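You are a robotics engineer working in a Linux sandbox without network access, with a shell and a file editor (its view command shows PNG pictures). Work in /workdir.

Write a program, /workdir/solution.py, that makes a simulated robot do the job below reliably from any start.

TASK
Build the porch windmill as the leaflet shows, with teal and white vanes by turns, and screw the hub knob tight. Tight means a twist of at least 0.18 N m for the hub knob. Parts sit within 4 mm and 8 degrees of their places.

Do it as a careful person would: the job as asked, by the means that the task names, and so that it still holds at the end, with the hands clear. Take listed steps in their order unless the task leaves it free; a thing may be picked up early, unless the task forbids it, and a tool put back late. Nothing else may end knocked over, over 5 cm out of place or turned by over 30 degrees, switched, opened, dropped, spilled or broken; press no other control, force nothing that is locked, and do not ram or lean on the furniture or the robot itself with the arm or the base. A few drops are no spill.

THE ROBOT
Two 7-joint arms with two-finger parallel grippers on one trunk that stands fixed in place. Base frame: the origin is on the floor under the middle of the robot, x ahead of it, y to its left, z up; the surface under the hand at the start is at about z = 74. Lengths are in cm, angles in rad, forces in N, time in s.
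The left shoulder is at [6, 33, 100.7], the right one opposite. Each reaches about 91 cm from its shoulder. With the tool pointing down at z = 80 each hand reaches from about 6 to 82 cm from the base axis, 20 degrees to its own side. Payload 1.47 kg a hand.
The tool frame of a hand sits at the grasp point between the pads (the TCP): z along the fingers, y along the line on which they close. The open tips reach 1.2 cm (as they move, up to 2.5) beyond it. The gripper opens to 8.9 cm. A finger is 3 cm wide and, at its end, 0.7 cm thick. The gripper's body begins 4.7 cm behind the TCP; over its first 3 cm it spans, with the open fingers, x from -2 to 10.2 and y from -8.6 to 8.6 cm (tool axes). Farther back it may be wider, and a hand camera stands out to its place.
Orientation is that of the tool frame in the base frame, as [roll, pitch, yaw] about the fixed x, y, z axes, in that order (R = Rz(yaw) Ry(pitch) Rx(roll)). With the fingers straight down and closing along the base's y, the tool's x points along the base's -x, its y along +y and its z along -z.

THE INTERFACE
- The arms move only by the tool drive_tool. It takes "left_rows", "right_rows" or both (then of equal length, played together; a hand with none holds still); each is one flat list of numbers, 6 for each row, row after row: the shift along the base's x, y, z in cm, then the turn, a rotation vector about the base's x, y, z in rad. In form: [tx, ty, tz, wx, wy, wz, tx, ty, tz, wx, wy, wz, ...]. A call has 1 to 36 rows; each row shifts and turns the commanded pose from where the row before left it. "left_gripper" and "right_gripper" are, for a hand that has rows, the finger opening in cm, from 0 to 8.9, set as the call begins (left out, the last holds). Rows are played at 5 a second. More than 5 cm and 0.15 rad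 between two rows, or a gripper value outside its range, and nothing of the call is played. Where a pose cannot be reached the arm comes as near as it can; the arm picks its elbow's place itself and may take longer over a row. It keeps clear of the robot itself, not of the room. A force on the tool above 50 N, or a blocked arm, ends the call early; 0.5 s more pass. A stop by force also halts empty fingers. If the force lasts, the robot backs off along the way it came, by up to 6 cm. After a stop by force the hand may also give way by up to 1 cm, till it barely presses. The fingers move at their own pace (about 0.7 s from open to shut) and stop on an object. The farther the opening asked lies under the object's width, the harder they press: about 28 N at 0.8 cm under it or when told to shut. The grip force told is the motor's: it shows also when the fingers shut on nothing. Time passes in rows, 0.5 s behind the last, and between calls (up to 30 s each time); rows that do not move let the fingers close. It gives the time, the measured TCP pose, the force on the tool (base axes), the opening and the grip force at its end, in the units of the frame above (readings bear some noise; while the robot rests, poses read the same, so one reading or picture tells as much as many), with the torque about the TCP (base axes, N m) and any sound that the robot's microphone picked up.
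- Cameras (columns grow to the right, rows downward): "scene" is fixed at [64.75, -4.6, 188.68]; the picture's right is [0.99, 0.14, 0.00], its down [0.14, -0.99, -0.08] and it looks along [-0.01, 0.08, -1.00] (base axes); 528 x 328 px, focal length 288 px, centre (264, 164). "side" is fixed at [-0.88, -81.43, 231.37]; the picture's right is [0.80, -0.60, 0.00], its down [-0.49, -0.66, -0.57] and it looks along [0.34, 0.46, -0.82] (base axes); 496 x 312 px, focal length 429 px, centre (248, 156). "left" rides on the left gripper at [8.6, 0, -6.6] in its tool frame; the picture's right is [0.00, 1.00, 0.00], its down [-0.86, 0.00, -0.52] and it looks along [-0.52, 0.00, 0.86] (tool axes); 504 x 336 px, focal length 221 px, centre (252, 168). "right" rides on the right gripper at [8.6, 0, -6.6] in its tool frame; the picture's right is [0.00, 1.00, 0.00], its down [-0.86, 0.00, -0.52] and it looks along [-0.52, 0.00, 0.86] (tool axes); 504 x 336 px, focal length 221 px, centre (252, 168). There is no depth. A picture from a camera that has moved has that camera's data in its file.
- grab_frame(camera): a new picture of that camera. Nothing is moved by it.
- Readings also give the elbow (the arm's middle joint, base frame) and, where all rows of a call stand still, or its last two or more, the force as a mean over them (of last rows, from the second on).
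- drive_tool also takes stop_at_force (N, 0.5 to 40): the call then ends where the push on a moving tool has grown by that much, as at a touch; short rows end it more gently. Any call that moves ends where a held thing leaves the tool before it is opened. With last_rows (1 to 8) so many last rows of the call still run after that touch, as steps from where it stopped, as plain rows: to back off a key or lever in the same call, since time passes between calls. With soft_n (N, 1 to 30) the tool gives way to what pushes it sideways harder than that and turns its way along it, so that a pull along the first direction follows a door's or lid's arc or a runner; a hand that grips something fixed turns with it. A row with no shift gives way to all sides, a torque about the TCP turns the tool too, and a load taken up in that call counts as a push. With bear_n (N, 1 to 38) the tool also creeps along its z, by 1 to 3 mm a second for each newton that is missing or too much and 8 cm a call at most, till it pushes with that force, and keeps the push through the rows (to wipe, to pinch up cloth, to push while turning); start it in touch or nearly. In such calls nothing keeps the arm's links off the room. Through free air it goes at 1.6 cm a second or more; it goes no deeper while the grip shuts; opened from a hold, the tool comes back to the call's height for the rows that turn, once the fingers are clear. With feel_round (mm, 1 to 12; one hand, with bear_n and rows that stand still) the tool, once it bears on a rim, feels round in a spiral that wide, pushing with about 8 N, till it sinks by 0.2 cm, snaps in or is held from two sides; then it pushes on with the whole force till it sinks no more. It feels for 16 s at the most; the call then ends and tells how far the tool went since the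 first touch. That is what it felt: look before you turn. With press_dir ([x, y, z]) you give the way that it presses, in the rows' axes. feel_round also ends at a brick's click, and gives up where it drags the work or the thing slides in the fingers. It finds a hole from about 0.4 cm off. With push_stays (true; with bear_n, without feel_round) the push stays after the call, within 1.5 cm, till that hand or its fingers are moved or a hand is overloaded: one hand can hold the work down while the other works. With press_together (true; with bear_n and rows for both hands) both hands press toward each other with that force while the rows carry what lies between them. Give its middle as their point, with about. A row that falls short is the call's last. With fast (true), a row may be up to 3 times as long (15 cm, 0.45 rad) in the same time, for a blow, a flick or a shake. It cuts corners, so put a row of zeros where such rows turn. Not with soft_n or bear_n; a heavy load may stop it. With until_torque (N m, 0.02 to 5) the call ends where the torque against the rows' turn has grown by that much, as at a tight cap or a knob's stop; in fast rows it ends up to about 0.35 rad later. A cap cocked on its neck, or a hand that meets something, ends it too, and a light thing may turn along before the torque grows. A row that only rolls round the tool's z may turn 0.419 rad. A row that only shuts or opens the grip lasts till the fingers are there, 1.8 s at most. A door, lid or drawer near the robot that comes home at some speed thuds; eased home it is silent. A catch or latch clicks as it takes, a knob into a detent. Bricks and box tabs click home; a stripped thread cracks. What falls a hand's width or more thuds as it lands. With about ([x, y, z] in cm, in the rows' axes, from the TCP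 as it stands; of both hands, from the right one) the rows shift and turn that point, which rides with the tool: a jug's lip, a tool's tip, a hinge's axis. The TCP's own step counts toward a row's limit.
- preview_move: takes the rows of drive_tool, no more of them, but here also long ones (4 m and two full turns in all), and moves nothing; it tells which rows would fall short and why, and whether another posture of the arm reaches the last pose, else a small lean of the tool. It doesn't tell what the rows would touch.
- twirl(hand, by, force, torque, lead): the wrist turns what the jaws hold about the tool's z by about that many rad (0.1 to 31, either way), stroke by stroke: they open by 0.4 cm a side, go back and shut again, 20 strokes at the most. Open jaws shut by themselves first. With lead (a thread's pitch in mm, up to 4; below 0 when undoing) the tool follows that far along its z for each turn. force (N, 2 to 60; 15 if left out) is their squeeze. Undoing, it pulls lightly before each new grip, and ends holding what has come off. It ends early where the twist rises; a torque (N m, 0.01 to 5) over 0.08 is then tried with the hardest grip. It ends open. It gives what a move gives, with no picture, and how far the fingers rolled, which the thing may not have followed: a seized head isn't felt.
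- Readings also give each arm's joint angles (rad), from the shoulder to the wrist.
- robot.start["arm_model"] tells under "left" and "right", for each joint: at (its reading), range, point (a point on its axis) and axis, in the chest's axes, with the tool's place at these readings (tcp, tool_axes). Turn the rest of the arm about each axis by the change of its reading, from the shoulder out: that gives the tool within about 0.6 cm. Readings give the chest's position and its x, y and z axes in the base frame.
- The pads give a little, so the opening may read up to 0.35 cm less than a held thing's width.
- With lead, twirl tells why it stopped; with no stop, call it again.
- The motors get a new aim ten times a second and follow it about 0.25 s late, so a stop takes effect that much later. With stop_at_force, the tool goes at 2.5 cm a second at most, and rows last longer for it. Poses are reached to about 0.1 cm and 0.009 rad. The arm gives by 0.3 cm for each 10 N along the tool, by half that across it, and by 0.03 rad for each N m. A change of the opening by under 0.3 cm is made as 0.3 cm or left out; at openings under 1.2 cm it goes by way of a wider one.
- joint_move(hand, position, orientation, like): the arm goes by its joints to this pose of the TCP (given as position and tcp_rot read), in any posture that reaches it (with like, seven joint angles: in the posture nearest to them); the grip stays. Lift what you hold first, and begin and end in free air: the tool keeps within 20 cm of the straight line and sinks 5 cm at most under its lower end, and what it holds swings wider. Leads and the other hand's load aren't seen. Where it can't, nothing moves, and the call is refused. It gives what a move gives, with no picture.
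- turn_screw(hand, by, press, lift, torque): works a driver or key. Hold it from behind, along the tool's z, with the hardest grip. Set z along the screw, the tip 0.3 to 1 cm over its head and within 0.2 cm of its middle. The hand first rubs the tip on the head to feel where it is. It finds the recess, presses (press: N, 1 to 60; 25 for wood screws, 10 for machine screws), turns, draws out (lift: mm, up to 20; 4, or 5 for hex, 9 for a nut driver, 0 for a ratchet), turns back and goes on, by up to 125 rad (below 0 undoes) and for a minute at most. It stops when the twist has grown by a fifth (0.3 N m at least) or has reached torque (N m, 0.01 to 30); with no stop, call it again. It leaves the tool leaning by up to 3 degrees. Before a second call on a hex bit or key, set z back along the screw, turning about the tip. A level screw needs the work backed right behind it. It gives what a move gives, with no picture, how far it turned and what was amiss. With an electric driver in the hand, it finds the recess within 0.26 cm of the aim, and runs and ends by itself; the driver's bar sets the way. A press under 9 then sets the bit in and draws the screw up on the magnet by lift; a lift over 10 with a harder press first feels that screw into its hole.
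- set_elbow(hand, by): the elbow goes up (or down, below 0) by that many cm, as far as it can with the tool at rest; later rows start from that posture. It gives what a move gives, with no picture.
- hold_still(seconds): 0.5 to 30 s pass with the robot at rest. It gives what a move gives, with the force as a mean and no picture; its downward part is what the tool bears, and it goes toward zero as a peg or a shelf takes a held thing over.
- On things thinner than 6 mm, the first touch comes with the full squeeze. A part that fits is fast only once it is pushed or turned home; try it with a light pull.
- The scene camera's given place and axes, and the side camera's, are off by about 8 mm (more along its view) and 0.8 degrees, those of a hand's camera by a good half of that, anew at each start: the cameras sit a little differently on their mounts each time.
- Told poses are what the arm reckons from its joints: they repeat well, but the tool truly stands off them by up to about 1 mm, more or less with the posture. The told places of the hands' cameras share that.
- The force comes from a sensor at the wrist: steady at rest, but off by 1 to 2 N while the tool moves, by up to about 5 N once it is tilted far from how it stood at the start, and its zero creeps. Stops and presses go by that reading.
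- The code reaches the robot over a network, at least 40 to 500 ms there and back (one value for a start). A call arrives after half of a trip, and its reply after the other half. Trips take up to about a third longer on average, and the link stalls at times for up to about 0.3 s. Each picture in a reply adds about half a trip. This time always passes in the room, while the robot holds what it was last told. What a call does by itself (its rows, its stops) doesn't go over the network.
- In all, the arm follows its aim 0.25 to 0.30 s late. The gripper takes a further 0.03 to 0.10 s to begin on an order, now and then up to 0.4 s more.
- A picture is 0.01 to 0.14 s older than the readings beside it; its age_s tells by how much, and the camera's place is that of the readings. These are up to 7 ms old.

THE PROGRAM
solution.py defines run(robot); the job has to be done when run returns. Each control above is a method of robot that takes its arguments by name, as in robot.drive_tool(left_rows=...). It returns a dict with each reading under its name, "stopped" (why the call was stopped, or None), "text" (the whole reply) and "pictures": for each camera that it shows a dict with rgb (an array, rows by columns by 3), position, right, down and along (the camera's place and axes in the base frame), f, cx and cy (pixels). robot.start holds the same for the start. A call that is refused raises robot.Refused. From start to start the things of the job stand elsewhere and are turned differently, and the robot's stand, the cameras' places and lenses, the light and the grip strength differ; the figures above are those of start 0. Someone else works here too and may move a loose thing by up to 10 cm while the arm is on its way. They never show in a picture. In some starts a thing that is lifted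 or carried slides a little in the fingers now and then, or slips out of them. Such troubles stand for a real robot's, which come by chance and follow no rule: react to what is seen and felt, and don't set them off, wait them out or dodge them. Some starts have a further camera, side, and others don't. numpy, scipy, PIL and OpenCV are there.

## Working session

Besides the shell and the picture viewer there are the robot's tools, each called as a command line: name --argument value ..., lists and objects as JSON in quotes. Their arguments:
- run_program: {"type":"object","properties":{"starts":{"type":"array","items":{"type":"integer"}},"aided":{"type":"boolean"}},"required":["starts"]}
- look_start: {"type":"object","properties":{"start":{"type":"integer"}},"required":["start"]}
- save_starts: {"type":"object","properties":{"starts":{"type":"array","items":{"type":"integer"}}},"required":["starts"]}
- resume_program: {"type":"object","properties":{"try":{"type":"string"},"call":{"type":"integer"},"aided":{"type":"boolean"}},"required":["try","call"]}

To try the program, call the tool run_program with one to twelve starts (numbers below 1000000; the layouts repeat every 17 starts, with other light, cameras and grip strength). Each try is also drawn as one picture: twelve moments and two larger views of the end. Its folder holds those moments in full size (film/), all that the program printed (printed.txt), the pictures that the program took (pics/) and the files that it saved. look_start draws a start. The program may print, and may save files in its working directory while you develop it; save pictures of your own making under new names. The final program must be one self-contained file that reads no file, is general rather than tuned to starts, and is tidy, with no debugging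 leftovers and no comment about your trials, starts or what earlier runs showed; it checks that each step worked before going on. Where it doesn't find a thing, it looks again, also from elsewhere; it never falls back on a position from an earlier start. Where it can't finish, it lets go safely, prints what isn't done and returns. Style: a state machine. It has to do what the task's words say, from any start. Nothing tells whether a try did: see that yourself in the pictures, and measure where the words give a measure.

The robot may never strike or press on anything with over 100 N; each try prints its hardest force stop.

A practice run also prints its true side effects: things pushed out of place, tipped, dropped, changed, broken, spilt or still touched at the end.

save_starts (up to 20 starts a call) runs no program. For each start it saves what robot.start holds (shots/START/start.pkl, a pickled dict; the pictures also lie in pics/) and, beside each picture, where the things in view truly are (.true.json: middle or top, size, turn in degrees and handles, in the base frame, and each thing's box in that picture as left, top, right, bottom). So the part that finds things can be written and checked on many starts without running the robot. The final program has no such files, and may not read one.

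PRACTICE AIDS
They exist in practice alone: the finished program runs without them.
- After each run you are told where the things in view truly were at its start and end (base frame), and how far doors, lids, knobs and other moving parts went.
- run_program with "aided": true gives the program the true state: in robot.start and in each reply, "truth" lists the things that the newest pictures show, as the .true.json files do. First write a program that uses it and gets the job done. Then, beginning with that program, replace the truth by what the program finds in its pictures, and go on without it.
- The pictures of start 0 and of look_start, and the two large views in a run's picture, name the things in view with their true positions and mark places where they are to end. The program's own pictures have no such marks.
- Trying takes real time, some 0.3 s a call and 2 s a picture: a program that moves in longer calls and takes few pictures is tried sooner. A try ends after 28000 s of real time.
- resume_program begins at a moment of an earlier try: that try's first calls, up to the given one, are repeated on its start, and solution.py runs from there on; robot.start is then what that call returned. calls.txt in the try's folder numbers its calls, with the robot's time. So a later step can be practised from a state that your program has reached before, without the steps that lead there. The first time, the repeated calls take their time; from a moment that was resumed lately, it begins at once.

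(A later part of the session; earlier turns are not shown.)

```bash
cd /workdir && cat dev/mk.sh && wc -l dev/*.py && cat dev/i_job.py
```

```text
#!/bin/bash
# dev/mk.sh x_dev : development build;  dev/mk.sh : final build (lines ending in "# dev" stripped)
cd /workdir
if [ $# -eq 0 ]; then cat dev/[a-k]_*.py | grep -v '# dev$' > solution.py; else cat dev/[a-k]_*.py > solution.py; fi
for f in "$@"; do cat dev/$f.py >> solution.py; done
python3 -m py_compile solution.py && wc -l solution.py
    86 dev/a_base.py
   188 dev/b_shape.py
   258 dev/c_view.py
    41 dev/col.py
    87 dev/d_kin.py
   158 dev/e_hand.py
     4 dev/ed.py
    38 dev/env.py
   253 dev/f_find.py
   191 dev/g_table.py
   281 dev/h_plan.py
   536 dev/i_job.py
    26 dev/kin0.py
    14 dev/m1.py
    25 dev/m2.py
    21 dev/m3.py
   131 dev/meas.py
    21 dev/mock.py
    81 dev/old_shape.py
    25 dev/p1.py
    28 dev/p2.py
    23 dev/p3.py
    12 dev/p4.py
    61 dev/probe_lib.py
     3 dev/s1.py
     6 dev/t1.py
    53 dev/t2.py
     9 dev/t3.py
    47 dev/t4.py
    10 dev/t5.py
    13 dev/t6.py
    11 dev/t_a.py
    10 dev/t_b.py
    16 dev/t_back.py
     6 dev/t_c.py
    14 dev/t_c4.py
    20 dev/t_cal.py
    10 dev/t_cal2.py
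    26 dev/t_d.py
    18 dev/t_fin.py
    20 dev/t_find.py
    21 dev/t_find2.py
    15 dev/t_hold.py
    11 dev/t_kin.py
    10 dev/t_lay.py
    10 dev/t_plan.py
     5 dev/t_see.py
    10 dev/t_sink.py
    12 dev/vw.py
    39 dev/x1.py
    41 dev/x2.py
    27 dev/x3.py
    13 dev/x4.py
    16 dev/x5.py
    19 dev/x6.py
    15 dev/x7.py
    17 dev/x8.py
    16 dev/x9.py
    58 dev/x_dev.py
    21 dev/x_drop.py
    35 dev/x_lib.py
    16 dev/x_resume.py
  3308 total


# ---------------------------------------------------------------- the job

SURVEY_SPOTS = [(66, 48), (46, 42), (58, 26), (66, 8)]
SEARCH_SPOTS = [(x, y) for x in (52, 70, 38) for y in (0, -22, 22, -44, 44, -64, 62)]
UNMOVED = 0.15, 0.15, 0.1, 0.02, 0.02, 0.02
STEADY, SLIPPED = (0.3, 0.15, 0.06, 0.006, 0.006, 0.04), (0.8, 0.2, 0.5, 0.12, 0.25, 0.15)
PITCH, TIGHT, WELL_TIGHT = 0.125, 0.21, 0.27
MOST_TRIES, MOST_MISSES = 20, 8


class Builder:
    """The state machine. Each state is a method that gives the next state, or None at the end."""

    def __init__(self, robot):
        self.rig = Rig(robot)
        self.hands = [Hand(self.rig, "left"), Hand(self.rig, "right")]
        self.hand = self.table = self.part = self.pick = self.view = self.hold = self.seat = self.way = None
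        self.failed_picks, self.searches, self.doubts = [], [], []
        self.tries, self.misses, self.stuck = 0, 0, False
        self.turned = self.twist = self.free_push = self.free_twist = 0.0

    def run(self):
        state = self.survey
        while state:
            note("==", state.__name__, self.rig.readings["time_s"])  # dev
            try:
                state = state()
            except (Setback, ValueError, cv2.error) as setback:
                print(f"setback: {setback}")
                note("SETBACK", setback, "" if isinstance(setback, Setback) else traceback.format_exc())  # dev
                self.tries += 1
                endings = {self.give_up: self.withdraw, self.withdraw: self.report}
                state = endings.get(state, self.recover if self.tries < MOST_TRIES else self.give_up)

    # Helpers of the states.

    @property
    def missing(self):
        return self.table.missing if self.table else STEPS

    @property
    def kind(self):
        return self.missing[0]

    def go(self, hand, goal, grip=None):
        """Bring one hand to a pose, the other one being out of its way."""
        for other in self.hands:
            if other is not hand:
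                other.park()
        self.hand = hand
        load = None if self.hold is None else carry(self.hold, self.kind.shape.edges[::8, 0])
        way = None if load is None else low_way(self.table, hand, goal, load)
        if load is not None: note("way", way and np.round([p[2, 3] for p in way[::3]], 1))  # dev
        hand.travel(goal, grip, way)

    def look_down(self, spot, distance, hands=None, yaws=(0.0, 0.7, -0.7, 1.4, -1.4)):
        """A picture from straight above a spot, or from as near to that as a hand gets."""
        spot = np.array([spot[0], spot[1], BOARD_LEVEL + distance])
        hands = sorted(hands or self.hands, key=lambda hand: np.linalg.norm(hand.kinematics.shoulder - spot))
        for short in (0, 4, 8, 14):
            for hand in hands:
                for yaw in yaws:
                    axes = tool_axes(math.pi + yaw, -0.54)
                    eye = spot + short * unit((hand.kinematics.shoulder - spot) * [1, 1, 0])
                    pose = frame(axes, np.minimum(eye, [82, np.inf, np.inf]) - axes @ MOUNT[:3, 3])
                    if hand.reaches(pose):
                        self.go(hand, pose, WIDE_OPEN)
                        return hand.look()
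        raise Setback("no hand can look at that spot")

    def in_hand(self):
        return self.hold is not None and abs(self.hand.opening - self.pick.width) < 0.25 * self.pick.width + 0.2

    def measure_hold(self, view, screens=()):
        """See how the part sits in the fingers; tells whether it is seen there at all."""
        pose, tips = view.tool @ self.hold, view.tool @ frame(None, 2 * Z)
        steady = self.kind.fit(Guess(pose, STEADY, tips), [view], screens, 7)
        fits = [(self.kind.match(each, [view], screens) + bonus, each)
                for each, bonus in ((pose, 0.07), (steady, 0.05))]
        for swivel in (0.0, 0.2, -0.2, 0.5, -0.5) if self.kind is not KNOB else ():
            if max(match for match, _ in fits) < 0.8 or not swivel:
                start = twisted(tips, [0, 0, 0, 0, swivel, 0]) @ inverse(tips) @ pose
                slipped = self.kind.fit(Guess(start, SLIPPED, tips), [view], screens, 14)
                fits.append((self.kind.match(slipped, [view], screens) - 0.1 * abs(swivel), slipped))
        match, seen = max(fits, key=lambda fit: fit[0])
        note("hold", tw(pose, seen), np.array([fit[0] for fit in fits]), self.hand.opening); draw(view, self.kind, seen)  # dev
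        if match > 0.35:
            self.hold = inverse(view.tool) @ seen
        return match > 0.35

    def settle(self):
        """The state that follows where the chosen part lies in its place or hangs in its keyhole, else None."""
        table, part = self.table, self.part
        self.seat, miss = table.nearest_seat(part)
        if part.kind is not KNOB and in_place(part.kind, miss):
            table.loose = [other for other in table.loose if other is not part]
            table.fitted.append(Part(part.kind, self.seat))
            self.part, self.tries, self.failed_picks, self.searches = None, 0, [], []
            return self.review if self.kind is HOOP else self.select
        if part.kind in VANES and np.linalg.norm(miss[:2]) < 0.5 and miss[2] < 1.6 and self.tries % 4 < 3:
            return self.press
        return None

    def let_go(self, slack):
        self.hand.grip(self.hand.opening + slack)
        self.hold = None

    # Finding.

    def survey(self):
        """Look over the whole table, and learn from the back and the fingers how the cameras sit."""
        views = []
        for hand in self.hands:
            own = [self.look_down((x, y * hand.side), 33, [hand], (0.0,)) for x, y in SURVEY_SPOTS]
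            find_fingers(own)
            views += own
        for _, spot, yaw in BACK.sightings(views, BOARD_LEVEL, 0.2, 1):
            back = calibrate(views, BACK.shape, flat_pose([*spot[:2], BOARD_LEVEL], wrap(yaw, EIGHTH)))
            close = [self.look_down(back[:3, 3], 25, [hand], (-1.5 * hand.side, -0.8 * hand.side))
                     for hand in self.hands[::-1]]
            back = calibrate(views + close, BACK.shape, back)
            note("cal", back[:3, 3], [tw(np.eye(4), h.camera.correction) for h in self.hands], [round(agreement(BACK.shape, back, [v]), 2) for v in close])  # dev
            if all(stands_still(back, view) for view in [own[-1], *close]):
                self.table = Table(views, flat_pose(back[:3, 3], wrap(yaw_of(back), EIGHTH)))
                self.rig.height = self.table.level + STUD_TOP + 8.0
                note("parts", [(p.kind.name, np.round(p.middle, 1).tolist(), round(math.degrees(tilt_of(p.pose)))) for p in self.table.loose]); keep(self.table)  # dev
                return self.select
        raise Setback("the windmill's back was not found")

    def select(self):
        """Choose the next part in the leaflet's order: of several alike, one that is in the way, or the easiest."""
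        if self.tries >= MOST_TRIES:
            return self.give_up
        table, last = self.table, self.part
        parts = table.lying(self.kind)
        if not parts:
            return self.search

        def cost(part):
            pick = choose_pick(table, self.hands, part, self.failed_picks)
            nearness = 0.5 * np.linalg.norm(part.middle - last.middle) if last else 0.0
            return (pick.cost if pick else 40) + nearness - 50 * table.in_the_way(part)

        self.part = min(parts, key=cost)
        if table.in_the_way(self.part):
            margin = 2.0 if self.stuck and self.part.lowest < table.level + 0.4 else -SWEEP
        else:
            margin = 0.4 if self.kind in VANES else -SWEEP
        self.way, self.stuck = table.way_to_room(self.hands, margin), False
        return self.shift if self.way.any() and self.tries % 4 < 3 else self.inspect

    def review(self):
        """Look down on the windmill: where it stands, what lies round it, and that no vane has left it."""
        table = self.table
        view = self.look_down(table.back[:3, 3], 28)
        if not table.measure(view):
            raise Setback("the windmill is not seen where it stood")
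        note("review", np.array(table.shows_in_place(view)))  # dev
        if HOOP in self.missing:
            table.fitted = [part for part, match in zip(table.fitted, table.shows_in_place(view)) if match > 0.25]
        table.update([view])
        return self.select

    def shift(self):
        """Slide the windmill to where it has room and the hands reach it."""
        self.tries += 1
        table, before = self.table, self.table.back
        _, hand, tool, _, opening = choose_drag(table, self.hands, self.way)
        self.go(hand, backed_off(tool), WIDE_OPEN)
        if table.measure(hand.look()) and alike(before, table.back, 0.5):
            if not hand.glide(tool, 0.5, grip=opening, stop_at_force=5):
                hand.grip(0.0)
                hand.glide(shifted(tool, self.way), 0.5, stop_at_force=10)
                table.back = shifted(table.back, (hand.pose - tool)[:3, 3] * [1, 1, 0])
                hand.grip(opening)
            hand.glide(backed_off(hand.aim), 2.0)
        note("shifted", self.way, table.back[:3, 3])  # dev
        return self.review

    def search(self):
        """Look from further places for a part that is not where it was last seen, the nearest first."""
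        if not self.searches:
            last = self.hand.aim[:2, 3]
            self.searches = [last] + sorted(SEARCH_SPOTS, key=lambda spot: np.linalg.norm(spot - last))
            self.tries += 3
        while self.searches and not self.table.lying(self.kind):
            self.table.update([self.look_down(self.searches.pop(0), 30)])
        if not self.searches:
            self.table.mirages = []
        return self.select

    def inspect(self):
        """Look down on the chosen part and its neighbours as they lie now, and plan the grasp."""
        last = self.part.middle
        self.table.loose.remove(self.part)
        self.view = self.look_down(last - 2 * X, 24)
        self.table.update([self.view])
        near = [part for part in self.table.lying(self.kind) if np.linalg.norm(part.middle - last) < 14]
        if not near:
            note("not there", last)  # dev
            self.tries += 1
            return self.select
        self.part = min(near, key=lambda part: np.linalg.norm(part.middle - last))
        note(self.kind.name, self.part.middle, "moved", self.part.middle - last, "match", self.part.match, "tilt", math.degrees(tilt_of(self.part.pose))); draw(self.view, self.kind, self.part.pose)  # dev
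        return self.settle() or self.approach

    # Taking.

    def approach(self):
        """Stand the hand off the part and measure it from there, till plan and picture agree."""
        views, part = [self.view], self.part
        for _ in range(3):
            pick = choose_pick(self.table, self.hands, part, self.failed_picks)
            if pick is None:
                break
            self.go(pick.hand, backed_off(pick.tool), min(WIDE_OPEN, pick.opening + 3))
            views.append(pick.hand.look())
            planned = part.pose  # dev
            seen = refine(part, views, self.table.floors)
            part.pose, part.match = seen.pose, seen.match
            note("pick", pick.hand.name, "cost %.1f" % pick.cost, "open %.1f" % pick.opening, tw(planned @ frame(tool_axes(0)), pick.tool), "change", tw(planned, part.pose), part.match); draw(views[-1], self.kind, part.pose)  # dev
            if part.kind.match(part.pose, views[-1:]) < 0.4:
                self.table.mirages.append(part)
                break
            self.pick = choose_pick(self.table, [pick.hand], part, self.failed_picks, pick.tool)
            if self.pick and self.pick.cost < pick.cost + 2:
                return self.grasp
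        self.tries, self.stuck = self.tries + 1, True
        return self.select

    def grasp(self):
        """Go down round the part, see that it is still there, shut the fingers and lift it."""
        hand, pick, part = self.hand, self.pick, self.part
        hand.glide(backed_off(pick.tool, 4.0), grip=pick.opening)
        stopped = hand.glide(pick.tool, 0.5, 2, stop_at_force=5)
        view = hand.look()
        there = part.kind.match(part.kind.fit(Guess(part.pose, UNMOVED), [view], reach=4), [view])
        note("down", stopped, hand.pose[:3, 3] - pick.tool[:3, 3], hand.push, there); draw(view, self.kind, part.pose)  # dev
        if np.linalg.norm(hand.pose[:3, 3] - pick.tool[:3, 3]) < 0.35 and there > 0.3:
            hand.grip(0.0)
            self.hold = inverse(view.tool) @ part.pose
            if self.in_hand():
                self.table.loose.remove(part)
                if part.kind is KNOB and np.linalg.norm((part.middle - self.table.back[:3, 3])[:2]) < 0.4:
                    self.free_push = hand.push
                    return self.engage
                slide = self.table.way_out(part)
                if slide.any():
                    note("slide", slide)  # dev
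                    hand.glide(shifted(hand.aim, slide + 0.1 * Z), 0.5, stop_at_force=8)
                hand.rise(3.0, step=1.0)
                return self.weigh_up
            note("bad width", hand.opening)  # dev
            self.table.mirages += [part] if hand.opening < 0.3 else []
            self.let_go(pick.opening - hand.opening)
        hand.glide(backed_off(pick.tool), 2.0)
        self.failed_picks.append(pick.tool)
        self.tries, self.stuck = self.tries + 1, True
        return self.select

    def weigh_up(self):
        """See how the lifted part is held, and whether it can go straight to a seat."""
        self.misses = 0
        self.hand.rise(0.0, rest=1)
        seen = self.in_hand() and self.measure_hold(self.hand.look())
        if not self.in_hand():
            return self.recover
        self.seat = choose_seat(self.table, self.hand, self.kind, self.hold, self.pick.width) if seen else None
        return self.stage if self.seat is None else self.hover

    def stage(self):
        """Set the part down on a free spot, to be taken again with a better hold or by the other hand."""
        self.tries += 1
        hand, kind = self.hand, self.kind
        tool = choose_stage(self.table, self.hands, hand, kind, self.hold, self.pick.width)
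        if tool is None:
            tool = self.pick.tool
        self.go(hand, shifted(tool, 4 * Z))
        before = self.hold
        seen = self.in_hand() and self.measure_hold(hand.look())
        if seen and np.abs(twist_between(before, self.hold)[3:]).max() > 0.15:
            return self.stage if self.tries < MOST_TRIES else self.give_up
        if not self.in_hand():
            return self.recover
        lowest = [Part(kind, tool @ hold).lowest for hold in (before, self.hold)]
        stopped = hand.glide(shifted(tool, (lowest[0] - lowest[1]) * Z), 0.4, stop_at_force=4)
        self.table.loose.append(let_fall(kind, hand.pose @ self.hold))
        note("staged", self.table.loose[-1].middle, math.degrees(tilt_of(self.table.loose[-1].pose)), stopped, hand.push)  # dev
        self.let_go(1.0)
        hand.rise(4.0, step=1.5)
        return self.review

    # Fitting.

    def hover(self):
        """Hold the part over its seat, and measure both in one picture."""
        hand, table = self.hand, self.table
        goal = table.back @ hovering(self.kind, self.seat) @ inverse(self.hold)
        if self.misses:
            hand.move_to_height(goal[2, 3], step=1.5, rest=2)
        else:
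            self.go(hand, goal)
        if not self.in_hand():
            return self.recover
        view = hand.look()
        if not self.measure_hold(view, table.screens) or self.misses >= MOST_MISSES:
            return self.stage
        before = table.back
        if not table.measure(view, [(self.kind.shape, view.tool @ self.hold)]) or not alike(before, table.back, 1.5):
            return self.stage
        goal = table.back @ self.seat @ inverse(self.hold)
        if not can_fit(self.kind, self.hold, self.pick.width) or hand.kinematics.spare_reach(goal) < 0.3:
            return self.stage
        return self.lower

    def lower(self):
        """Bring the part straight down into its keyhole or onto the stud; where it meets a rim, go up again."""
        hand, kind = self.hand, self.kind
        goal = self.table.back @ self.seat @ nudge(self.misses) @ inverse(self.hold)
        rim = HUB_TOP - WHEEL_TOP if kind in VANES else STUD_TOP - self.seat[2, 3]
        end = rim - entry_depth(self.hold) if kind in VANES else 0.05 if kind is not KNOB else -0.35
        hand.glide(shifted(goal, (hand.aim[2, 3] - goal[2, 3]) * Z))
        self.free_push = hand.push
        stopped = hand.glide(shifted(goal, (rim + 0.4) * Z), 0.5, 1, stop_at_force=5)
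        if not stopped:
            note("homing", (hand.pose - hand.aim)[:3, 3])  # dev
            hand.home_in()
            note("homed", (hand.pose - hand.aim)[:3, 3])  # dev
            stopped = hand.glide(shifted(goal, end * Z), 0.15 if kind in (*VANES, KNOB) else 0.25, 1, stop_at_force=5)
        above = hand.pose[2, 3] - goal[2, 3]
        note("lowered", "above %.2f end %.2f" % (above, end), hand.reading("ft_force"), (stopped or "")[:70], "off", tw(self.table.back @ self.seat, hand.look().tool @ self.hold), self.misses, kind.name, hand.name)  # dev
        if not self.in_hand():
            return self.verify
        if kind is KNOB:
            if abs(above) < 0.3 and (stopped or hand.push > self.free_push + 1.5):
                return self.engage
        elif above < end + (0.2 if kind in VANES else 0.35):
            return self.verify
        elif kind not in VANES and above < rim + 0.2:
            return self.ease
        self.misses += 1
        return self.hover

    def ease(self):
        """Where the part catches on the stud, lift it a little and set it down anew till it sinks."""
        hand, seat = self.hand, self.table.back @ self.seat
        home = (seat @ inverse(self.hold))[2, 3]
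        caught = hand.pose[2, 3] - home
        for count in range(1, 15):
            tool = seat @ nudge(count) @ inverse(self.hold)
            lifted = shifted(hand.aim, (home + caught + 0.3 - hand.aim[2, 3]) * Z)
            hand.follow([lifted] + [shifted(tool, (caught + by) * Z) for by in (0.3, 0.3, 0.1, -0.15, -0.4)])
            note("ease", count, hand.pose[2, 3] - home - caught, hand.reading("ft_force"))  # dev
            if hand.pose[2, 3] < home + caught - 0.25:
                hand.glide(shifted(tool, 0.05 * Z), 0.25, 1, stop_at_force=5)
                caught = hand.pose[2, 3] - home
            if caught < 0.4 or not self.in_hand():
                return self.verify
        self.misses += 2
        return self.hover

    def verify(self):
        """Let go, and see from above that the part lies in its place."""
        hand, kind, table = self.hand, self.kind, self.table
        if self.hold is not None:
            hand.grip(self.pick.width + (0.6 if kind in VANES else 1.2))
            hand.rise(0.0, rest=2)
            self.hold = None
        hand.rise(2.5, step=1.0)
        hand.glide(hand.above(hand.aim, 2.5), 3.0, 3, 6.0 if kind in VANES else WIDE_OPEN)
        view = hand.look()
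        table.measure(view, [(kind.shape, table.back @ self.seat)])
        seat = table.back @ self.seat
        pose, match = locate_near(kind, seat, view, table.screens)
        note("seated", tw(seat, pose), match, truth(hand, kind)); draw(view, kind, pose)  # dev
        self.tries += 1
        self.part = Part(kind, pose, match)
        table.loose.append(self.part)
        return match > 0.45 and self.settle() or self.review

    def press(self):
        """Push a vane that hangs in its keyhole home with the tips of the shut fingers."""
        self.table.loose.remove(self.part)
        tips = (0.6, 0, HUB_TOP - WHEEL_TOP - 0.3)
        for lean in (0.0, 0.12, 0.24):
            tool = pinch(self.table.back @ self.seat @ flat_pose(tips, math.pi), 0.0, -lean, (0, 0, 0))
            if self.hand.reaches(shifted(tool, 7 * Z), tool):
                self.go(self.hand, shifted(tool, 7 * Z), 0.0)
                self.hand.glide(tool, 0.3, stop_at_force=8)
                break
        return self.verify

    # Screwing the knob on.

    def stroke(self, press, **options):
        """Turn the knob clockwise as far as the wrist safely goes, bearing down so that the back stays put."""
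        hand = self.hand
        angle, before = -WOUND_BACK - hand.roll, hand.roll
        if angle < 0.1:
            return None
        hand.rise(-press, step=0.3)
        stopped = hand.revolve(self.table.back[:3, 3], -angle, 0.2, PITCH * angle / (2 * math.pi), **options)
        self.turned += hand.roll - before
        note("stroke", "%.2f turns" % (self.turned / 6.283), hand.reading("ft_force"), hand.twist, hand.pose[:3, 3], "spare", hand.kinematics.spare_reach(hand.aim), (stopped or "")[:70])  # dev
        if not stopped:
            hand.rise(press, step=0.5)
        return stopped

    def regrip(self, roll):
        """Let go of the knob, wind the wrist back to this roll, and take the knob again on its axis."""
        hand, centre = self.hand, self.table.back[:3, 3]
        hand.grip(self.pick.width + 1.3)
        note("drift", hand.aim[:3, 3] - hand.pose[:3, 3], hand.reading("ft_force"))  # dev
        hand.aim = shifted(hand.aim, (hand.pose[2, 3] - hand.aim[2, 3]) * Z)
        sunk = min(PITCH * self.turned / (2 * math.pi), 0.62)
        height = centre[2] + SEAT_HEIGHTS[KNOB] - sunk + 0.7 + finger_length(self.pick.width)
        hand.glide(frame(tool_axes(yaw_of(hand.aim) + math.pi), [*centre[:2], height]))
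        if abs(hand.roll - roll) > 0.05:
            hand.revolve(centre, hand.roll - roll, 0.4)
        hand.home_in()
        self.free_twist = hand.twist
        hand.grip(0.0)
        return self.in_hand()

    def engage(self):
        """Give the knob its first turn, and try with a light pull that the thread has taken."""
        hand = self.hand
        hand.move_to_height(hand.pose[2, 3])
        self.turned = 0.0
        self.stroke(0.4, until_torque=0.15)
        hand.move_to_height(hand.pose[2, 3] + 0.35, step=0.12, rest=3)
        pull = self.free_push - hand.push
        note("pull", pull, truth(hand, KNOB))  # dev
        if pull > 1.0:
            hand.rise(-0.35, step=0.2)
            return self.run_down
        hand.rise(1.5, step=0.5)
        hand.revolve(self.table.back[:3, 3], hand.roll - WOUND_BACK, 0.4)
        self.turned, self.misses = 0.0, self.misses + 1
        self.seat = choose_seat(self.table, hand, KNOB, self.hold, self.pick.width)
        return self.stage if self.seat is None else self.hover

    def run_down(self):
        """Turn the knob down stroke by stroke till it meets the star."""
        while self.turned < 16 * math.pi:
            if not self.regrip(WOUND_BACK):
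                return self.recover
            if self.stroke(0.5, until_torque=0.13):
                return self.tighten
        return self.check

    def tighten(self):
        """Go on in small steps, reading the twist at rest, till it is well over what the job asks."""
        hand = self.hand
        for press in (0.45, 0.7, 0.3):
            if not self.regrip(min(hand.roll, 0.0)):
                return self.recover
            hand.rise(-press, step=0.3)
            twists, floor = [0.0], hand.pose[2, 3] - 0.45
            while len(twists) < 22 and np.mean(twists[-2:]) < WELL_TIGHT and hand.pose[2, 3] > floor:
                hand.revolve(self.table.back[:3, 3], -0.05, 0.05)
                twists.append(hand.twist - self.free_twist)
            peak = np.convolve(twists, [0.5, 0.5]).max()
            note("tighten", "zero %.3f" % self.free_twist, np.array(twists), hand.push, "peak %.3f" % peak, truth(hand, KNOB), truth(hand, BACK), truth(hand, STAR))  # dev
            self.twist = max(self.twist, peak)
            hand.move_to_height(hand.pose[2, 3], step=0.3, grip=self.pick.width + 1.3)
            if peak < 0.1:
                self.turned += 1.0
                return self.run_down
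            if self.twist > WELL_TIGHT - 0.025:
                break
        return self.check

    # Ending, and going on after trouble.

    def check(self):
        """Take the hand off the knob, and see from above that every part is in its place."""
        hand, table = self.hand, self.table
        self.let_go(0.5)
        hand.rise(5.0, step=1.5, grip=WIDE_OPEN)
        table.fitted.append(Part(KNOB, flat_pose((SEAT_HEIGHTS[STAR] + 0.9) * Z, 0.0)))
        view = self.look_down(table.back[:3, 3] + 2 * X, 27, [hand])
        table.measure(view)
        built = table.built
        for part in built[1:]:
            others = [other.screen for other in built if other is not part]
            pose, match = locate_near(part.kind, part.pose, view, others)
            note("check", part.kind.name, tw(part.pose, pose), match); draw(view, part.kind, pose)  # dev
            if match < 0.35 or not in_place(part.kind, twist_between(part.pose, pose), 1.5):
                self.doubts.append(f"a {part.kind.name} is not seen in its place")
        return self.withdraw

    def recover(self):
        """Get the hand clear; a part that it still holds is set down, one that it lost is looked for."""
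        if self.table is None:
            return self.survey if self.tries < 4 else self.withdraw
        self.hand.aim = self.hand.pose
        if self.turned:
            self.let_go(1.3)
        self.hand.rise(3.0, step=1.0)
        if self.in_hand():
            return self.stage
        note("LOST" if self.hold is not None else "recover", self.hand.pose[:3, 3])  # dev
        self.hold, self.turned, self.searches = None, 0.0, []
        self.tries += 1
        self.table.update([self.look_down(self.hand.aim[:2, 3], 30)])
        return self.review

    def give_up(self):
        """Lower a part that is still held till it touches, and let it go there."""
        if self.in_hand():
            self.hand.aim = self.hand.pose
            self.hand.move_to_height(self.table.level, step=0.5, stop_at_force=4)
            self.let_go(1.3)
        return self.withdraw

    def withdraw(self):
        """Put both hands out of the way."""
        for hand in sorted(self.hands, key=lambda hand: hand is not self.hand):
            hand.park()
        return self.report

    def report(self):
        """Tell what is done and what is not."""
        if self.missing:
            self.doubts.append("not fitted: " + ", ".join(kind.name for kind in self.missing))
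        if self.twist < TIGHT:
            self.doubts.append("the hub knob is not known to be tight")
        print("; ".join(self.doubts) or f"the windmill is built; the knob took {self.twist:.2f} N m")
        return None


def run(robot):
    Builder(robot).run()
```

```bash
cd /workdir && cat dev/f_find.py && cat dev/g_table.py
```

```text
# ---------------------------------------------------------------- finding things

CELL, MAP_CORNER, MAP_SIZE = 0.25, np.array([22.0, -84.0]), (328, 672)
FLAT = 1.5, 1.5, 0.05, 0.01, 0.01, 0.5
SEATED = 0.1, 0.1, 0.06, 0.015, 0.015, 0.06
BACK_PLAY = 0.8, 0.8, 0.08, 0.001, 0.001, 0.1
VANE_PLAY, STUD_PLAY = (0.04, 0.04, 0.03, 0.02, 0.015, 0.035), (0.04, 0.04, 0.03, 0.004, 0.004, 0.1)


def cells_of(points):
    return (np.asarray(points)[..., :2] - MAP_CORNER) / CELL


def map_index(points):
    cells = np.clip(np.rint(cells_of(points)).astype(int), 0, np.array(MAP_SIZE) - 1)
    return cells[..., 1], cells[..., 0]


def map_at(image, points):
    return image[map_index(points)]


def paint(image, loops, value):
    cv2.fillPoly(image, [np.rint(16 * loop).astype(np.int32) for loop in loops], float(value), shift=4)


def grown(mask, by):
    size = 2 * round(by / CELL) + 1
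    return cv2.dilate(mask, cv2.getStructuringElement(cv2.MORPH_ELLIPSE, (size, size)))


def from_above(views, colour, level):
    """A map of where the pictures show this colour at this height, and of where they show anything."""
    plane = np.array([[CELL, 0, MAP_CORNER[0]], [0, CELL, MAP_CORNER[1]], [0, 0, level], [0, 0, 1]])
    sums = 0.0
    for view in views:
        lens = np.array([[view.focal, 0, view.centre[0], 0], [0, view.focal, view.centre[1], 0], [0, 0, 1, 0]])
        layers = np.dstack([view.share(colour) * view.weights, view.weights])
        sums = sums + cv2.warpPerspective(layers, lens @ inverse(view.pose) @ plane, MAP_SIZE,
                                          flags=cv2.INTER_LINEAR | cv2.WARP_INVERSE_MAP)
    return sums[..., 0] / (sums[..., 1] + 1e-9), sums[..., 1] > 0


class Kind:
    """A sort of part: its shape and colour, the turn after which it repeats, and the tilts it can rest in."""

    def __init__(self, name, shape, colour, period, middle, tilts=()):
        self.name, self.shape, self.colour, self.period = name, shape, colour, period
        self.middle = np.array(middle, float)
        self.size = np.linalg.norm(shape.corners - self.middle, axis=1).max()
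        self.tilts = tilts
        self.loosely = 1.5, 1.5, 0.05 * self.size, 0.2, 0.2, 0.5

    def templates(self):
        """For each yaw, a filter that is high where the part's colour fills its outline and stops there."""
        half = round((self.size + 1.2) / CELL)
        templates = []
        for yaw in np.arange(0, max(self.period, 0.1) - 0.01, math.radians(9)):
            inside = np.zeros((2 * half + 1,) * 2, np.float32)
            for stuff, loops in self.shape.tops:
                if stuff != BEECH:
                    paint(inside, [spun((loop - self.middle)[:, :2], yaw) / CELL + half for loop in loops], 1)
            around = grown(inside, 1.0) - grown(inside, 0.25)
            templates.append((yaw, inside / inside.sum() - around / around.sum()))
        return templates

    def sightings(self, views, ground_level, least=0.45, most=8):
        """The likeness, place and yaw of what looks most like this part in the pictures."""
        level = ground_level + self.middle[2]
        mask, seen = from_above(views, self.colour, level)
        left, top, width, height = cv2.boundingRect(seen.astype(np.uint8))
        mask = mask[top:top + height, left:left + width]
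        scores = np.array([cv2.filter2D(mask, -1, kernel, borderType=cv2.BORDER_CONSTANT)
                           for _, kernel in self.templates])
        best, which = scores.max(0), scores.argmax(0)
        for _ in range(most):
            _, score, _, (column, row) = cv2.minMaxLoc(best)
            if score < least:
                return
            spot = MAP_CORNER + CELL * np.array([left + column, top + row])
            yield score, np.r_[spot, level], self.templates[which[row, column]][0]
            cv2.circle(best, (column, row), round(3.0 / CELL), 0.0, -1)

    def match(self, pose, views, screens=()):
        return np.mean([agreement(self.shape, pose, views, screens, colour) for colour in (None, self.colour)])

    def fit(self, guess, views, screens=(), reach=6):
        """Fit first to the colour's outline, which is hard to mistake, then to the exact edges."""
        rough = fit_pose(self.shape, guess, views, (reach, 0.7 * reach, 3, 3), screens, self.colour)
        return fit_pose(self.shape, guess, views, (2, 2, 2), screens, start=rough)


class Knob(Kind):
    """The knob's outline hardly tells which way up it lies, but its black bore does."""

    def match(self, pose, views, screens=()):
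        bore, rim = (np.median([view.sample(view.rgb[..., 1], carry(pose, raised(arc(radius), 0))) for view in views])
                     for radius in (0.2, 0.62))
        evidence = 1.0 if pose[2, 2] > -0.8 else 1.45 if bore < 0.65 * rim else 0.5
        return evidence * super().match(pose, views, screens)


ROLLS = [turn(angle * X) for angle in (-0.4, 0.4, -0.7, 0.7, 2.8)]
SIDES = [turn(angle * heading(k * EIGHTH)) for angle in (0.97, 1.55) for k in range(8)]
SLOPES = [turn(0.3 * heading(2 * k * EIGHTH)) for k in range(4)]
STEEPS = [turn(0.9 * heading(k * EIGHTH)) @ turn(spin * Z) for spin in (0.0, 0.42, -0.42) for k in range(8)]
BACK = Kind("back", back_shape(), "wood", EIGHTH, (0, 0, 1.0))
TEAL = Kind("teal vane", vane_shape(), "teal", 2 * math.pi, (7.9, 0, 1.55), ROLLS)
WHITE = Kind("white vane", TEAL.shape, "pale", 2 * math.pi, TEAL.middle, ROLLS)
HOOP = Kind("hoop", hoop_shape(), "dark", EIGHTH, (0, 0, 1.1), SLOPES)
DISC = Kind("disc", disc_shape(), "pale", 0.0, (0, 0, 0.9), SLOPES + STEEPS[:8])
STAR = Kind("star", star_shape(), "red", 0.4 * math.pi, (0, 0, 0.8), SLOPES + STEEPS)
KNOB = Knob("knob", knob_shape(), "dark", 0.0, (0, 0, 1.3), SIDES)
VANES = TEAL, WHITE
STEPS = [TEAL] * 4 + [WHITE] * 4 + [HOOP, DISC, STAR, KNOB]
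SEAT_HEIGHTS = {HOOP: HUB_TOP, DISC: 5.0, STAR: 6.0, KNOB: STUD_TOP - 0.1}


class Part:
    def __init__(self, kind, pose, match=0.0):
        self.kind, self.pose, self.match = kind, pose, match

    @property
    def middle(self):
        return carry(self.pose, self.kind.middle)

    @property
    def lowest(self):
        return carry(self.pose, self.kind.shape.corners)[:, 2].min()

    @property
    def screen(self):
        return self.kind.shape, self.pose

    def coincides(self, other):
        return self.kind.colour == other.kind.colour and np.linalg.norm((self.middle - other.middle)[:2]) < 2.5

    def repeats(self, other):
        return self.kind is other.kind and self.coincides(other)

    def emboss(self, heights):
        """Raise a map of heights to this part's top faces and edges."""
        for _, loops in self.kind.shape.tops:
            loops = [carry(self.pose, loop) for loop in loops]
            face = np.zeros(heights.shape, np.uint8)
            paint(face, [cells_of(loop) for loop in loops], 1)
            rows, columns = np.nonzero(face.view(bool))
            plane = np.linalg.lstsq(raised(cells_of(loops[0]), 1.0), loops[0][:, 2], rcond=None)[0]
            tops = np.minimum(plane[0] * columns + plane[1] * rows + plane[2], loops[0][:, 2].max())
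            heights[rows, columns] = np.maximum(heights[rows, columns], tops)
        edges = carry(self.pose, self.kind.shape.edges[:, 0])
        np.maximum.at(heights, map_index(edges), edges[:, 2])


def resting(kind, spot, rotation, floor, eye):
    """The pose of a part that is seen toward a spot from the eye and lies on a map of heights."""
    pose = frame(rotation, spot - rotation @ kind.middle)
    corners = carry(pose, kind.shape.corners)
    rise = np.max(map_at(floor, corners) - corners[:, 2])
    return shifted(pose, rise * (eye - spot) / (eye - spot)[2])


def identify(kind, spot, yaw, views, floors):
    """The pose in which a part of this kind, resting at this spot, best explains the pictures."""
    ring = spot + raised(arc(2.5, count=8), 0)
    views = sorted(views, key=lambda view: -view.sample(view.weights, ring).mean())[:2]
    best = None
    level = [turn(math.pi * X), np.eye(3)] if kind is KNOB else [np.eye(3)]
    for tilt, spread in [(tilt, FLAT) for tilt in level] + [(tilt, kind.loosely) for tilt in [np.eye(3), *kind.tilts]]:
        poses = [resting(kind, spot, turn(yaw * Z) @ tilt, floor, views[0].pose[:3, 3]) for floor in floors]
        for pose in poses[:1] + [pose for pose in poses[1:] if pose[2, 3] > poses[0][2, 3] + 0.5]:
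            pose = kind.fit(Guess(pose, spread, frame(None, carry(pose, kind.middle))), views)
            match = kind.match(pose, views) - (0.0 if spread is FLAT else 0.04 + 0.02 * tilt_of(pose))
            if best is None or match > best.match:
                best = Part(kind, pose, match)
            if best.match > 0.88:
                return best
    return best


def refine(part, views, floors):
    """A part measured anew with a further picture; on the windmill it may lie nearer or farther than it seemed."""
    kind, views = part.kind, views[-3:]
    ray = part.middle - views[0].pose[:3, 3]
    aloft = part.lowest > map_at(floors[0], part.middle) + 0.3
    fits = []
    for lift in (0.0, -0.5, 0.5, -1.0, 1.0, -1.6, 1.6, -2.3) if aloft or part.match < 0.6 else (0.0,):
        start = Part(kind, shifted(part.pose, lift * ray / ray[2]))
        pose = kind.fit(Guess(start.pose, kind.loosely, frame(None, start.middle)), views, reach=8)
        fits.append(Part(kind, pose, kind.match(pose, views) - 0.04 - 0.02 * tilt_of(pose) - 0.03 * abs(lift)))
    best = max(fits, key=lambda fit: fit.match)
    best = max(identify(kind, best.middle, yaw_of(best.pose), views, floors), best, key=lambda fit: fit.match)
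    if kind is KNOB and tilt_of(best.pose) < 0.12:  # On its collar it can only stand square.
        best.pose = flat_pose(best.middle - kind.middle, yaw_of(best.pose))
    return best


def stands_still(pose, view):
    """Whether a picture shows the bare back at this pose, as nearly as the arms know their places."""
    seen = fit_pose(BACK.shape, Guess(pose, (0.1, 0.1, 0.1, 0.001, 0.001, 0.005)), [view], (3, 2, 2))
    return alike(pose, seen, 0.3) and agreement(BACK.shape, seen, [view]) > 0.6


def fit_assembly(expected, fitted, view, screens):
    """Fit the back and the parts on it together, each part within its play; gives the back's pose and the match."""
    def edges(reach, coloured):
        parts = [Part(BACK, back)] + [Part(part.kind, back @ pose) for part, pose in zip(fitted, poses)]
        return [(part.pose, *view.edge_offsets(part.kind.shape, part.pose, reach,
                                               [other.screen for other in parts if other is not part] + screens,
                                               part.kind.colour if coloured else None)) for part in parts]

    back, poses = expected, [part.pose for part in fitted]
    stiffness = np.concatenate([BACK_PLAY] + [VANE_PLAY if part.kind in VANES else STUD_PLAY for part in fitted]) ** -2
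    for reach, coloured in ((12, True), (8, True), (5, True), (3, True), (3, False), (2, False), (2, False)):
        found, blocks = edges(reach, coloured), []
        for index, (pose, points, slopes, _, _) in enumerate(found):
            blocks.append(np.zeros((len(points), len(stiffness))))
            blocks[-1][:, :6] = twist_rows(back, points, slopes)
            blocks[-1][:, 6 * index:6 * index + 6] = twist_rows(pose, points, slopes)
        offsets, strengths = (np.concatenate([row[k] for row in found]) for k in (3, 4))
        pull = [twist_between(back, expected)] + [twist_between(pose, part.pose) for part, pose in zip(fitted, poses)]
        step = robust_step(np.concatenate(blocks), offsets, strengths, reach, stiffness, np.concatenate(pull))
        twists = step.reshape(-1, 6)
        back, poses = twisted(back, twists[0]), [twisted(pose, twist) for pose, twist in zip(poses, twists[1:])]
    return flat_pose(back[:3, 3], yaw_of(back)), share_on_edges(edges(2, False), 0.8)


def locate_near(kind, seat, view, screens):
    """The pose and match of a part that was let go over its seat: home, hanging above it, or turned."""
    guesses = [Guess(seat, SEATED)]
    for lift in (0.0, 0.9, 2.0, 3.4) if kind is not KNOB else ():
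        guesses.append(Guess(shifted(seat, lift * Z), kind.loosely))
    for part in (0.15, -0.15, 0.3, -0.3, 0.45, -0.45) if kind in (HOOP, STAR) else ():
        guesses.append(Guess(seat @ frame(turn(part * kind.period * Z)), SEATED))
    best = None
    for guess in guesses:
        pose = kind.fit(guess, [view], screens, 8)
        match = kind.match(pose, [view], screens) - (0.0 if best is None else 0.04)
        if best is None or match > best[1]:
            best = pose, match
        if best[1] > 0.8:
            break
    return best


def in_place(kind, miss, lenience=1.0):
    """Whether a part that is off its seat by this twist counts as seated."""
    turned = abs(wrap(miss[5], kind.period)) if kind.period else 0.0
    errors = np.array([np.linalg.norm(miss[:2]), miss[2], np.linalg.norm(miss[3:5]), turned])
    return bool(np.all(errors < lenience * np.array([0.3, 0.25, 0.08, 0.09])))


class Table:
    """What lies where: the board, the clutter beside it, the windmill so far and the loose parts."""

    def __init__(self, views, back):
        self.back, self.level = back, back[2, 3]
        self.fitted, self.loose, self.mirages = [], [], []
        green, seen = from_above(views, "green", self.level)
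        board = cv2.morphologyEx((green > 0.5).astype(np.uint8), cv2.MORPH_OPEN, np.ones((9, 9)))
        self.ground = np.full(green.shape, self.level - BOARD_THICKNESS, np.float32)
        corners = cv2.boxPoints(cv2.minAreaRect(cv2.findNonZero(board)))
        paint(self.ground, [corners], self.level)
        self.middle = MAP_CORNER + CELL * corners.mean(0)
        self.update(views)

        known = grown((self.heights() > self.level - 0.5).astype(np.uint8), 1.0)
        wood = from_above(views, "wood", self.level - BOARD_THICKNESS)[0] > 0.5
        strange = cv2.morphologyEx((seen & ~wood & (known == 0)).astype(np.uint8), cv2.MORPH_OPEN, np.ones((7, 7)))
        strange = cv2.morphologyEx(strange, cv2.MORPH_CLOSE, np.ones((41, 41))) > known
        self.bare = seen & ~strange | (known > 0)
        to_bare = distances(~self.bare)
        self.clutter = self.ground + np.where(distances(~strange) < to_bare, np.minimum(2.5 * to_bare, 27), 0)

    @property
    def built(self):
        """The back and the parts on it, where they stand now."""
        return [Part(BACK, self.back)] + [Part(part.kind, self.back @ part.pose) for part in self.fitted]

    @property
    def missing(self):
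        """The kinds of the parts still to be fitted, in the leaflet's order."""
        steps = list(STEPS)
        for part in self.fitted:
            steps.remove(part.kind)
        return steps

    @property
    def screens(self):
        return [part.screen for part in self.built]

    @property
    def floors(self):
        """What a loose part may lie on."""
        return self.ground, self.heights([])

    def heights(self, parts=None):
        heights = self.ground.copy()
        for part in self.built + (self.loose if parts is None else parts):
            part.emboss(heights)
        return heights

    def update(self, views):
        """Replace what is known of the loose parts wherever the pictures show the table plainly."""
        def plain(kind, middle, least):
            ring = middle + raised(arc(min(kind.size, 5.0), count=12), 0)
            return any(np.mean(view.sample(view.weights, ring) > least) > 0.8 for view in views)

        def candidates(kind, lift, least, most):
            for likeness, spot, yaw in kind.sightings(views, self.level + lift, least, most):
                glimpse = Part(kind, frame(None, spot - kind.middle))
                if plain(kind, spot, 0.002) and not any(map(glimpse.repeats, self.built)):
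                    part = identify(kind, spot, yaw, views, floors)
                    if part.match > 0.7 or not any(map(part.repeats, self.mirages)):
                        yield likeness, part

        floors, missing = self.floors, collections.Counter(self.missing)
        found = [part for kind in missing for likeness, part in candidates(kind, 0.0, 0.45, 8)
                 if likeness * part.match > 0.36]
        self.loose = [part for part in self.loose if not plain(part.kind, part.middle, 0.05)]
        for part in sorted(found, key=lambda part: -part.match):
            if not any(part.coincides(other) for other in self.loose + self.built):
                self.loose.append(part)
        for part in sorted(self.loose, key=lambda part: part.match):
            if part.match < 0.7 and len(self.lying(part.kind)) > missing[part.kind]:
                self.loose.remove(part)

        # A part that is not accounted for may have fallen on the windmill, where its outline is less clear.
        for kind in missing:
            if len(self.lying(kind)) < missing[kind]:
                faint = [part for lift in (0.0, 3.0) for _, part in candidates(kind, lift, 0.2, 5)
                         if part.match > 0.5 and not any(map(part.repeats, self.loose + self.built))]
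                self.loose += sorted(faint, key=lambda part: -part.match)[:1]

    def lying(self, kind):
        return [part for part in self.loose if part.kind is kind]

    def measure(self, view, screens=()):
        """Measure again where the windmill stands, looking further if it was moved; tells whether it is seen."""
        for expected in self.whereabouts(view):
            back, match = fit_assembly(expected, self.fitted, view, list(screens))
            note("back", tw(self.back, back), match)  # dev
            if match > 0.55:
                self.back = back
                return True
        return False

    def shows_in_place(self, view):
        """For each part on the back, how well the picture shows it there."""
        built = self.built
        return [part.kind.match(part.kind.fit(Guess(part.pose, STUD_PLAY), [view], others, 3), [view], others)
                for part in built[1:] for others in [[other.screen for other in built if other is not part]]]

    def whereabouts(self, view):
        """Where the back was last, and then wherever the picture hints at it or at a teal vane on it."""
        def standing(spot, yaw, period):
            return flat_pose([*spot[:2], self.level], yaw_of(self.back) + wrap(yaw - yaw_of(self.back), period))

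        yield standing(self.back[:3, 3], yaw_of(self.back), EIGHTH)
        for _, spot, yaw in TEAL.sightings([view], self.level + WHEEL_TOP, 0.3) if self.fitted else ():
            yield standing(spot - (KEYHOLE_RADIUS + TEAL.middle[0]) * heading(yaw), yaw, 2 * EIGHTH)
        for _, spot, yaw in BACK.sightings([view], self.level, 0.1, 2):
            yield standing(spot, yaw, EIGHTH)

    def in_the_way(self, part):
        """Whether a part lies within the round that the windmill takes up."""
        corners = carry(inverse(self.back) @ part.pose, part.kind.shape.corners)
        return np.linalg.norm(corners[:, :2], axis=1).min() < SWEEP

    def way_to_room(self, hands, margin):
        """The shift that brings the windmill within a hand's reach and a margin clear of all else, if it is not."""
        taken = self.clutter - self.ground
        for part in self.loose:
            part.emboss(taken)
        room, hub = distances(taken < 1.5), self.back[:3, 3]

        def remoteness(spot):
            return min(np.linalg.norm((hand.kinematics.shoulder - spot)[:2]) for hand in hands)

        if map_at(room, hub) < SWEEP + margin or remoteness(hub) > 70.0:
            least = min(map_at(room, hub) - 0.3, SWEEP if self.fitted else BACK.size)
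            steps = np.arange(-12, 12.1, 0.5)
            ways = [np.array([x, y, 0]) for x in steps for y in steps]
            for way in sorted(ways, key=lambda way: np.linalg.norm((hub + way)[:2] - self.middle)):
                rooms = map_at(room, hub + np.linspace(0, 1, 12)[:, None] * way)
                if rooms[-1] > SWEEP + max(margin, 0.0) + 0.6 and rooms.min() > least and remoteness(hub + way) < 69.0:
                    return way
        return 0 * X

    def way_out(self, part):
        """The shortest level shift that brings a part out from under whatever overhangs it."""
        tops = grown(np.where(self.heights() > self.level + 0.1, self.heights(), 0), 0.3)
        points = carry(part.pose, part.kind.shape.edges[::4, 0])
        shifts = [0 * X] + [length * heading(k * EIGHTH / 2) for length in np.arange(0.5, 6, 0.5) for k in range(16)]
        covered = [np.sum(map_at(tops, points + shift) > points[:, 2] + 0.3) for shift in shifts]
        return shifts[np.argmin(covered)]

    def seats(self, kind):
        """The poses on the back in which a part of this kind would be in its place."""
        if kind in VANES:
            keyholes = [flat_pose(KEYHOLE_RADIUS * heading(k * EIGHTH) + WHEEL_TOP * Z, k * EIGHTH)
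                        for k in range(VANES.index(kind), 8, 2)]
            return [seat for seat in keyholes if not any(np.allclose(seat, part.pose) for part in self.fitted)]
        lead = 0.035 if kind is STAR else 0.0  # The knob may drag the star clockwise as it comes tight.
        return [flat_pose(SEAT_HEIGHTS[kind] * Z, yaw + lead) for yaw in np.arange(0, 6.28, kind.period or EIGHTH / 2)]

    def nearest_seat(self, part):
        """The free seat that a part is nearest to, and the twist by which it is off that seat."""
        misses = [(seat, twist_between(self.back @ seat, part.pose)) for seat in self.seats(part.kind)]
        return min(misses, key=lambda option: np.linalg.norm(option[1][[0, 1, 5]]))


def distances(mask):
    """For each cell of a mask, how far off the nearest cell outside it lies."""
    return CELL * cv2.distanceTransform(mask.astype(np.uint8), cv2.DIST_L2, 5)


class Relief:
    """The tops of everything near a place, against which poses of the gripper are tried."""

    def __init__(self, table, heights, centre):
        steps = np.r_[np.arange(-33, -12, 1.5), np.arange(-12, 12, CELL), np.arange(12, 34, 1.5)]
        grid = np.stack(np.meshgrid(centre[0] + steps, centre[1] + steps), -1).reshape(-1, 2)
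        stud = table.back[:3, 3] + raised(arc(0.6, count=8), STUD_TOP)
        on_stud = np.linalg.norm((centre - table.back[:3, 3])[:2]) < 0.8
        self.hard = np.r_[np.c_[grid, map_at(heights, grid)], stud[:0] if on_stud else stud]
        clutter = np.c_[grid, map_at(table.clutter, grid)]
        self.soft = clutter[clutter[:, 2] > table.level][::3]

    @staticmethod
    def headroom(points, tool, opening, width):
        """How much farther along its z the gripper could go, while it shuts from the opening to the width."""
        x, y, z = carry(inverse(tool), points).T
        tip, side, y = finger_length(width), opening / 2, np.abs(y)
        front = [(-1.7, 1.7, side + 0.8, tip), (-0.9, 0.9, side + 1.5, tip - 1.0), (-2.0, 2.0, side + 2.4, tip - 4.5),
                 (-2.2, 2.2, side + 4.3, -4.6), (-2.2, 10.4, 4.5, -4.6), (-5.0, 5.0, 6.5, -7.7)]
        return min(z[(x > near) & (x < far) & (y < half)].min(initial=99.0) - end for near, far, half, end in front)

    def room(self, tool, opening, width):
        """The headroom over hard things, and how deep the gripper might get into the clutter."""
        return self.headroom(self.hard, tool, opening, width), max(0.0, -self.headroom(self.soft, tool, opening, width))
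```

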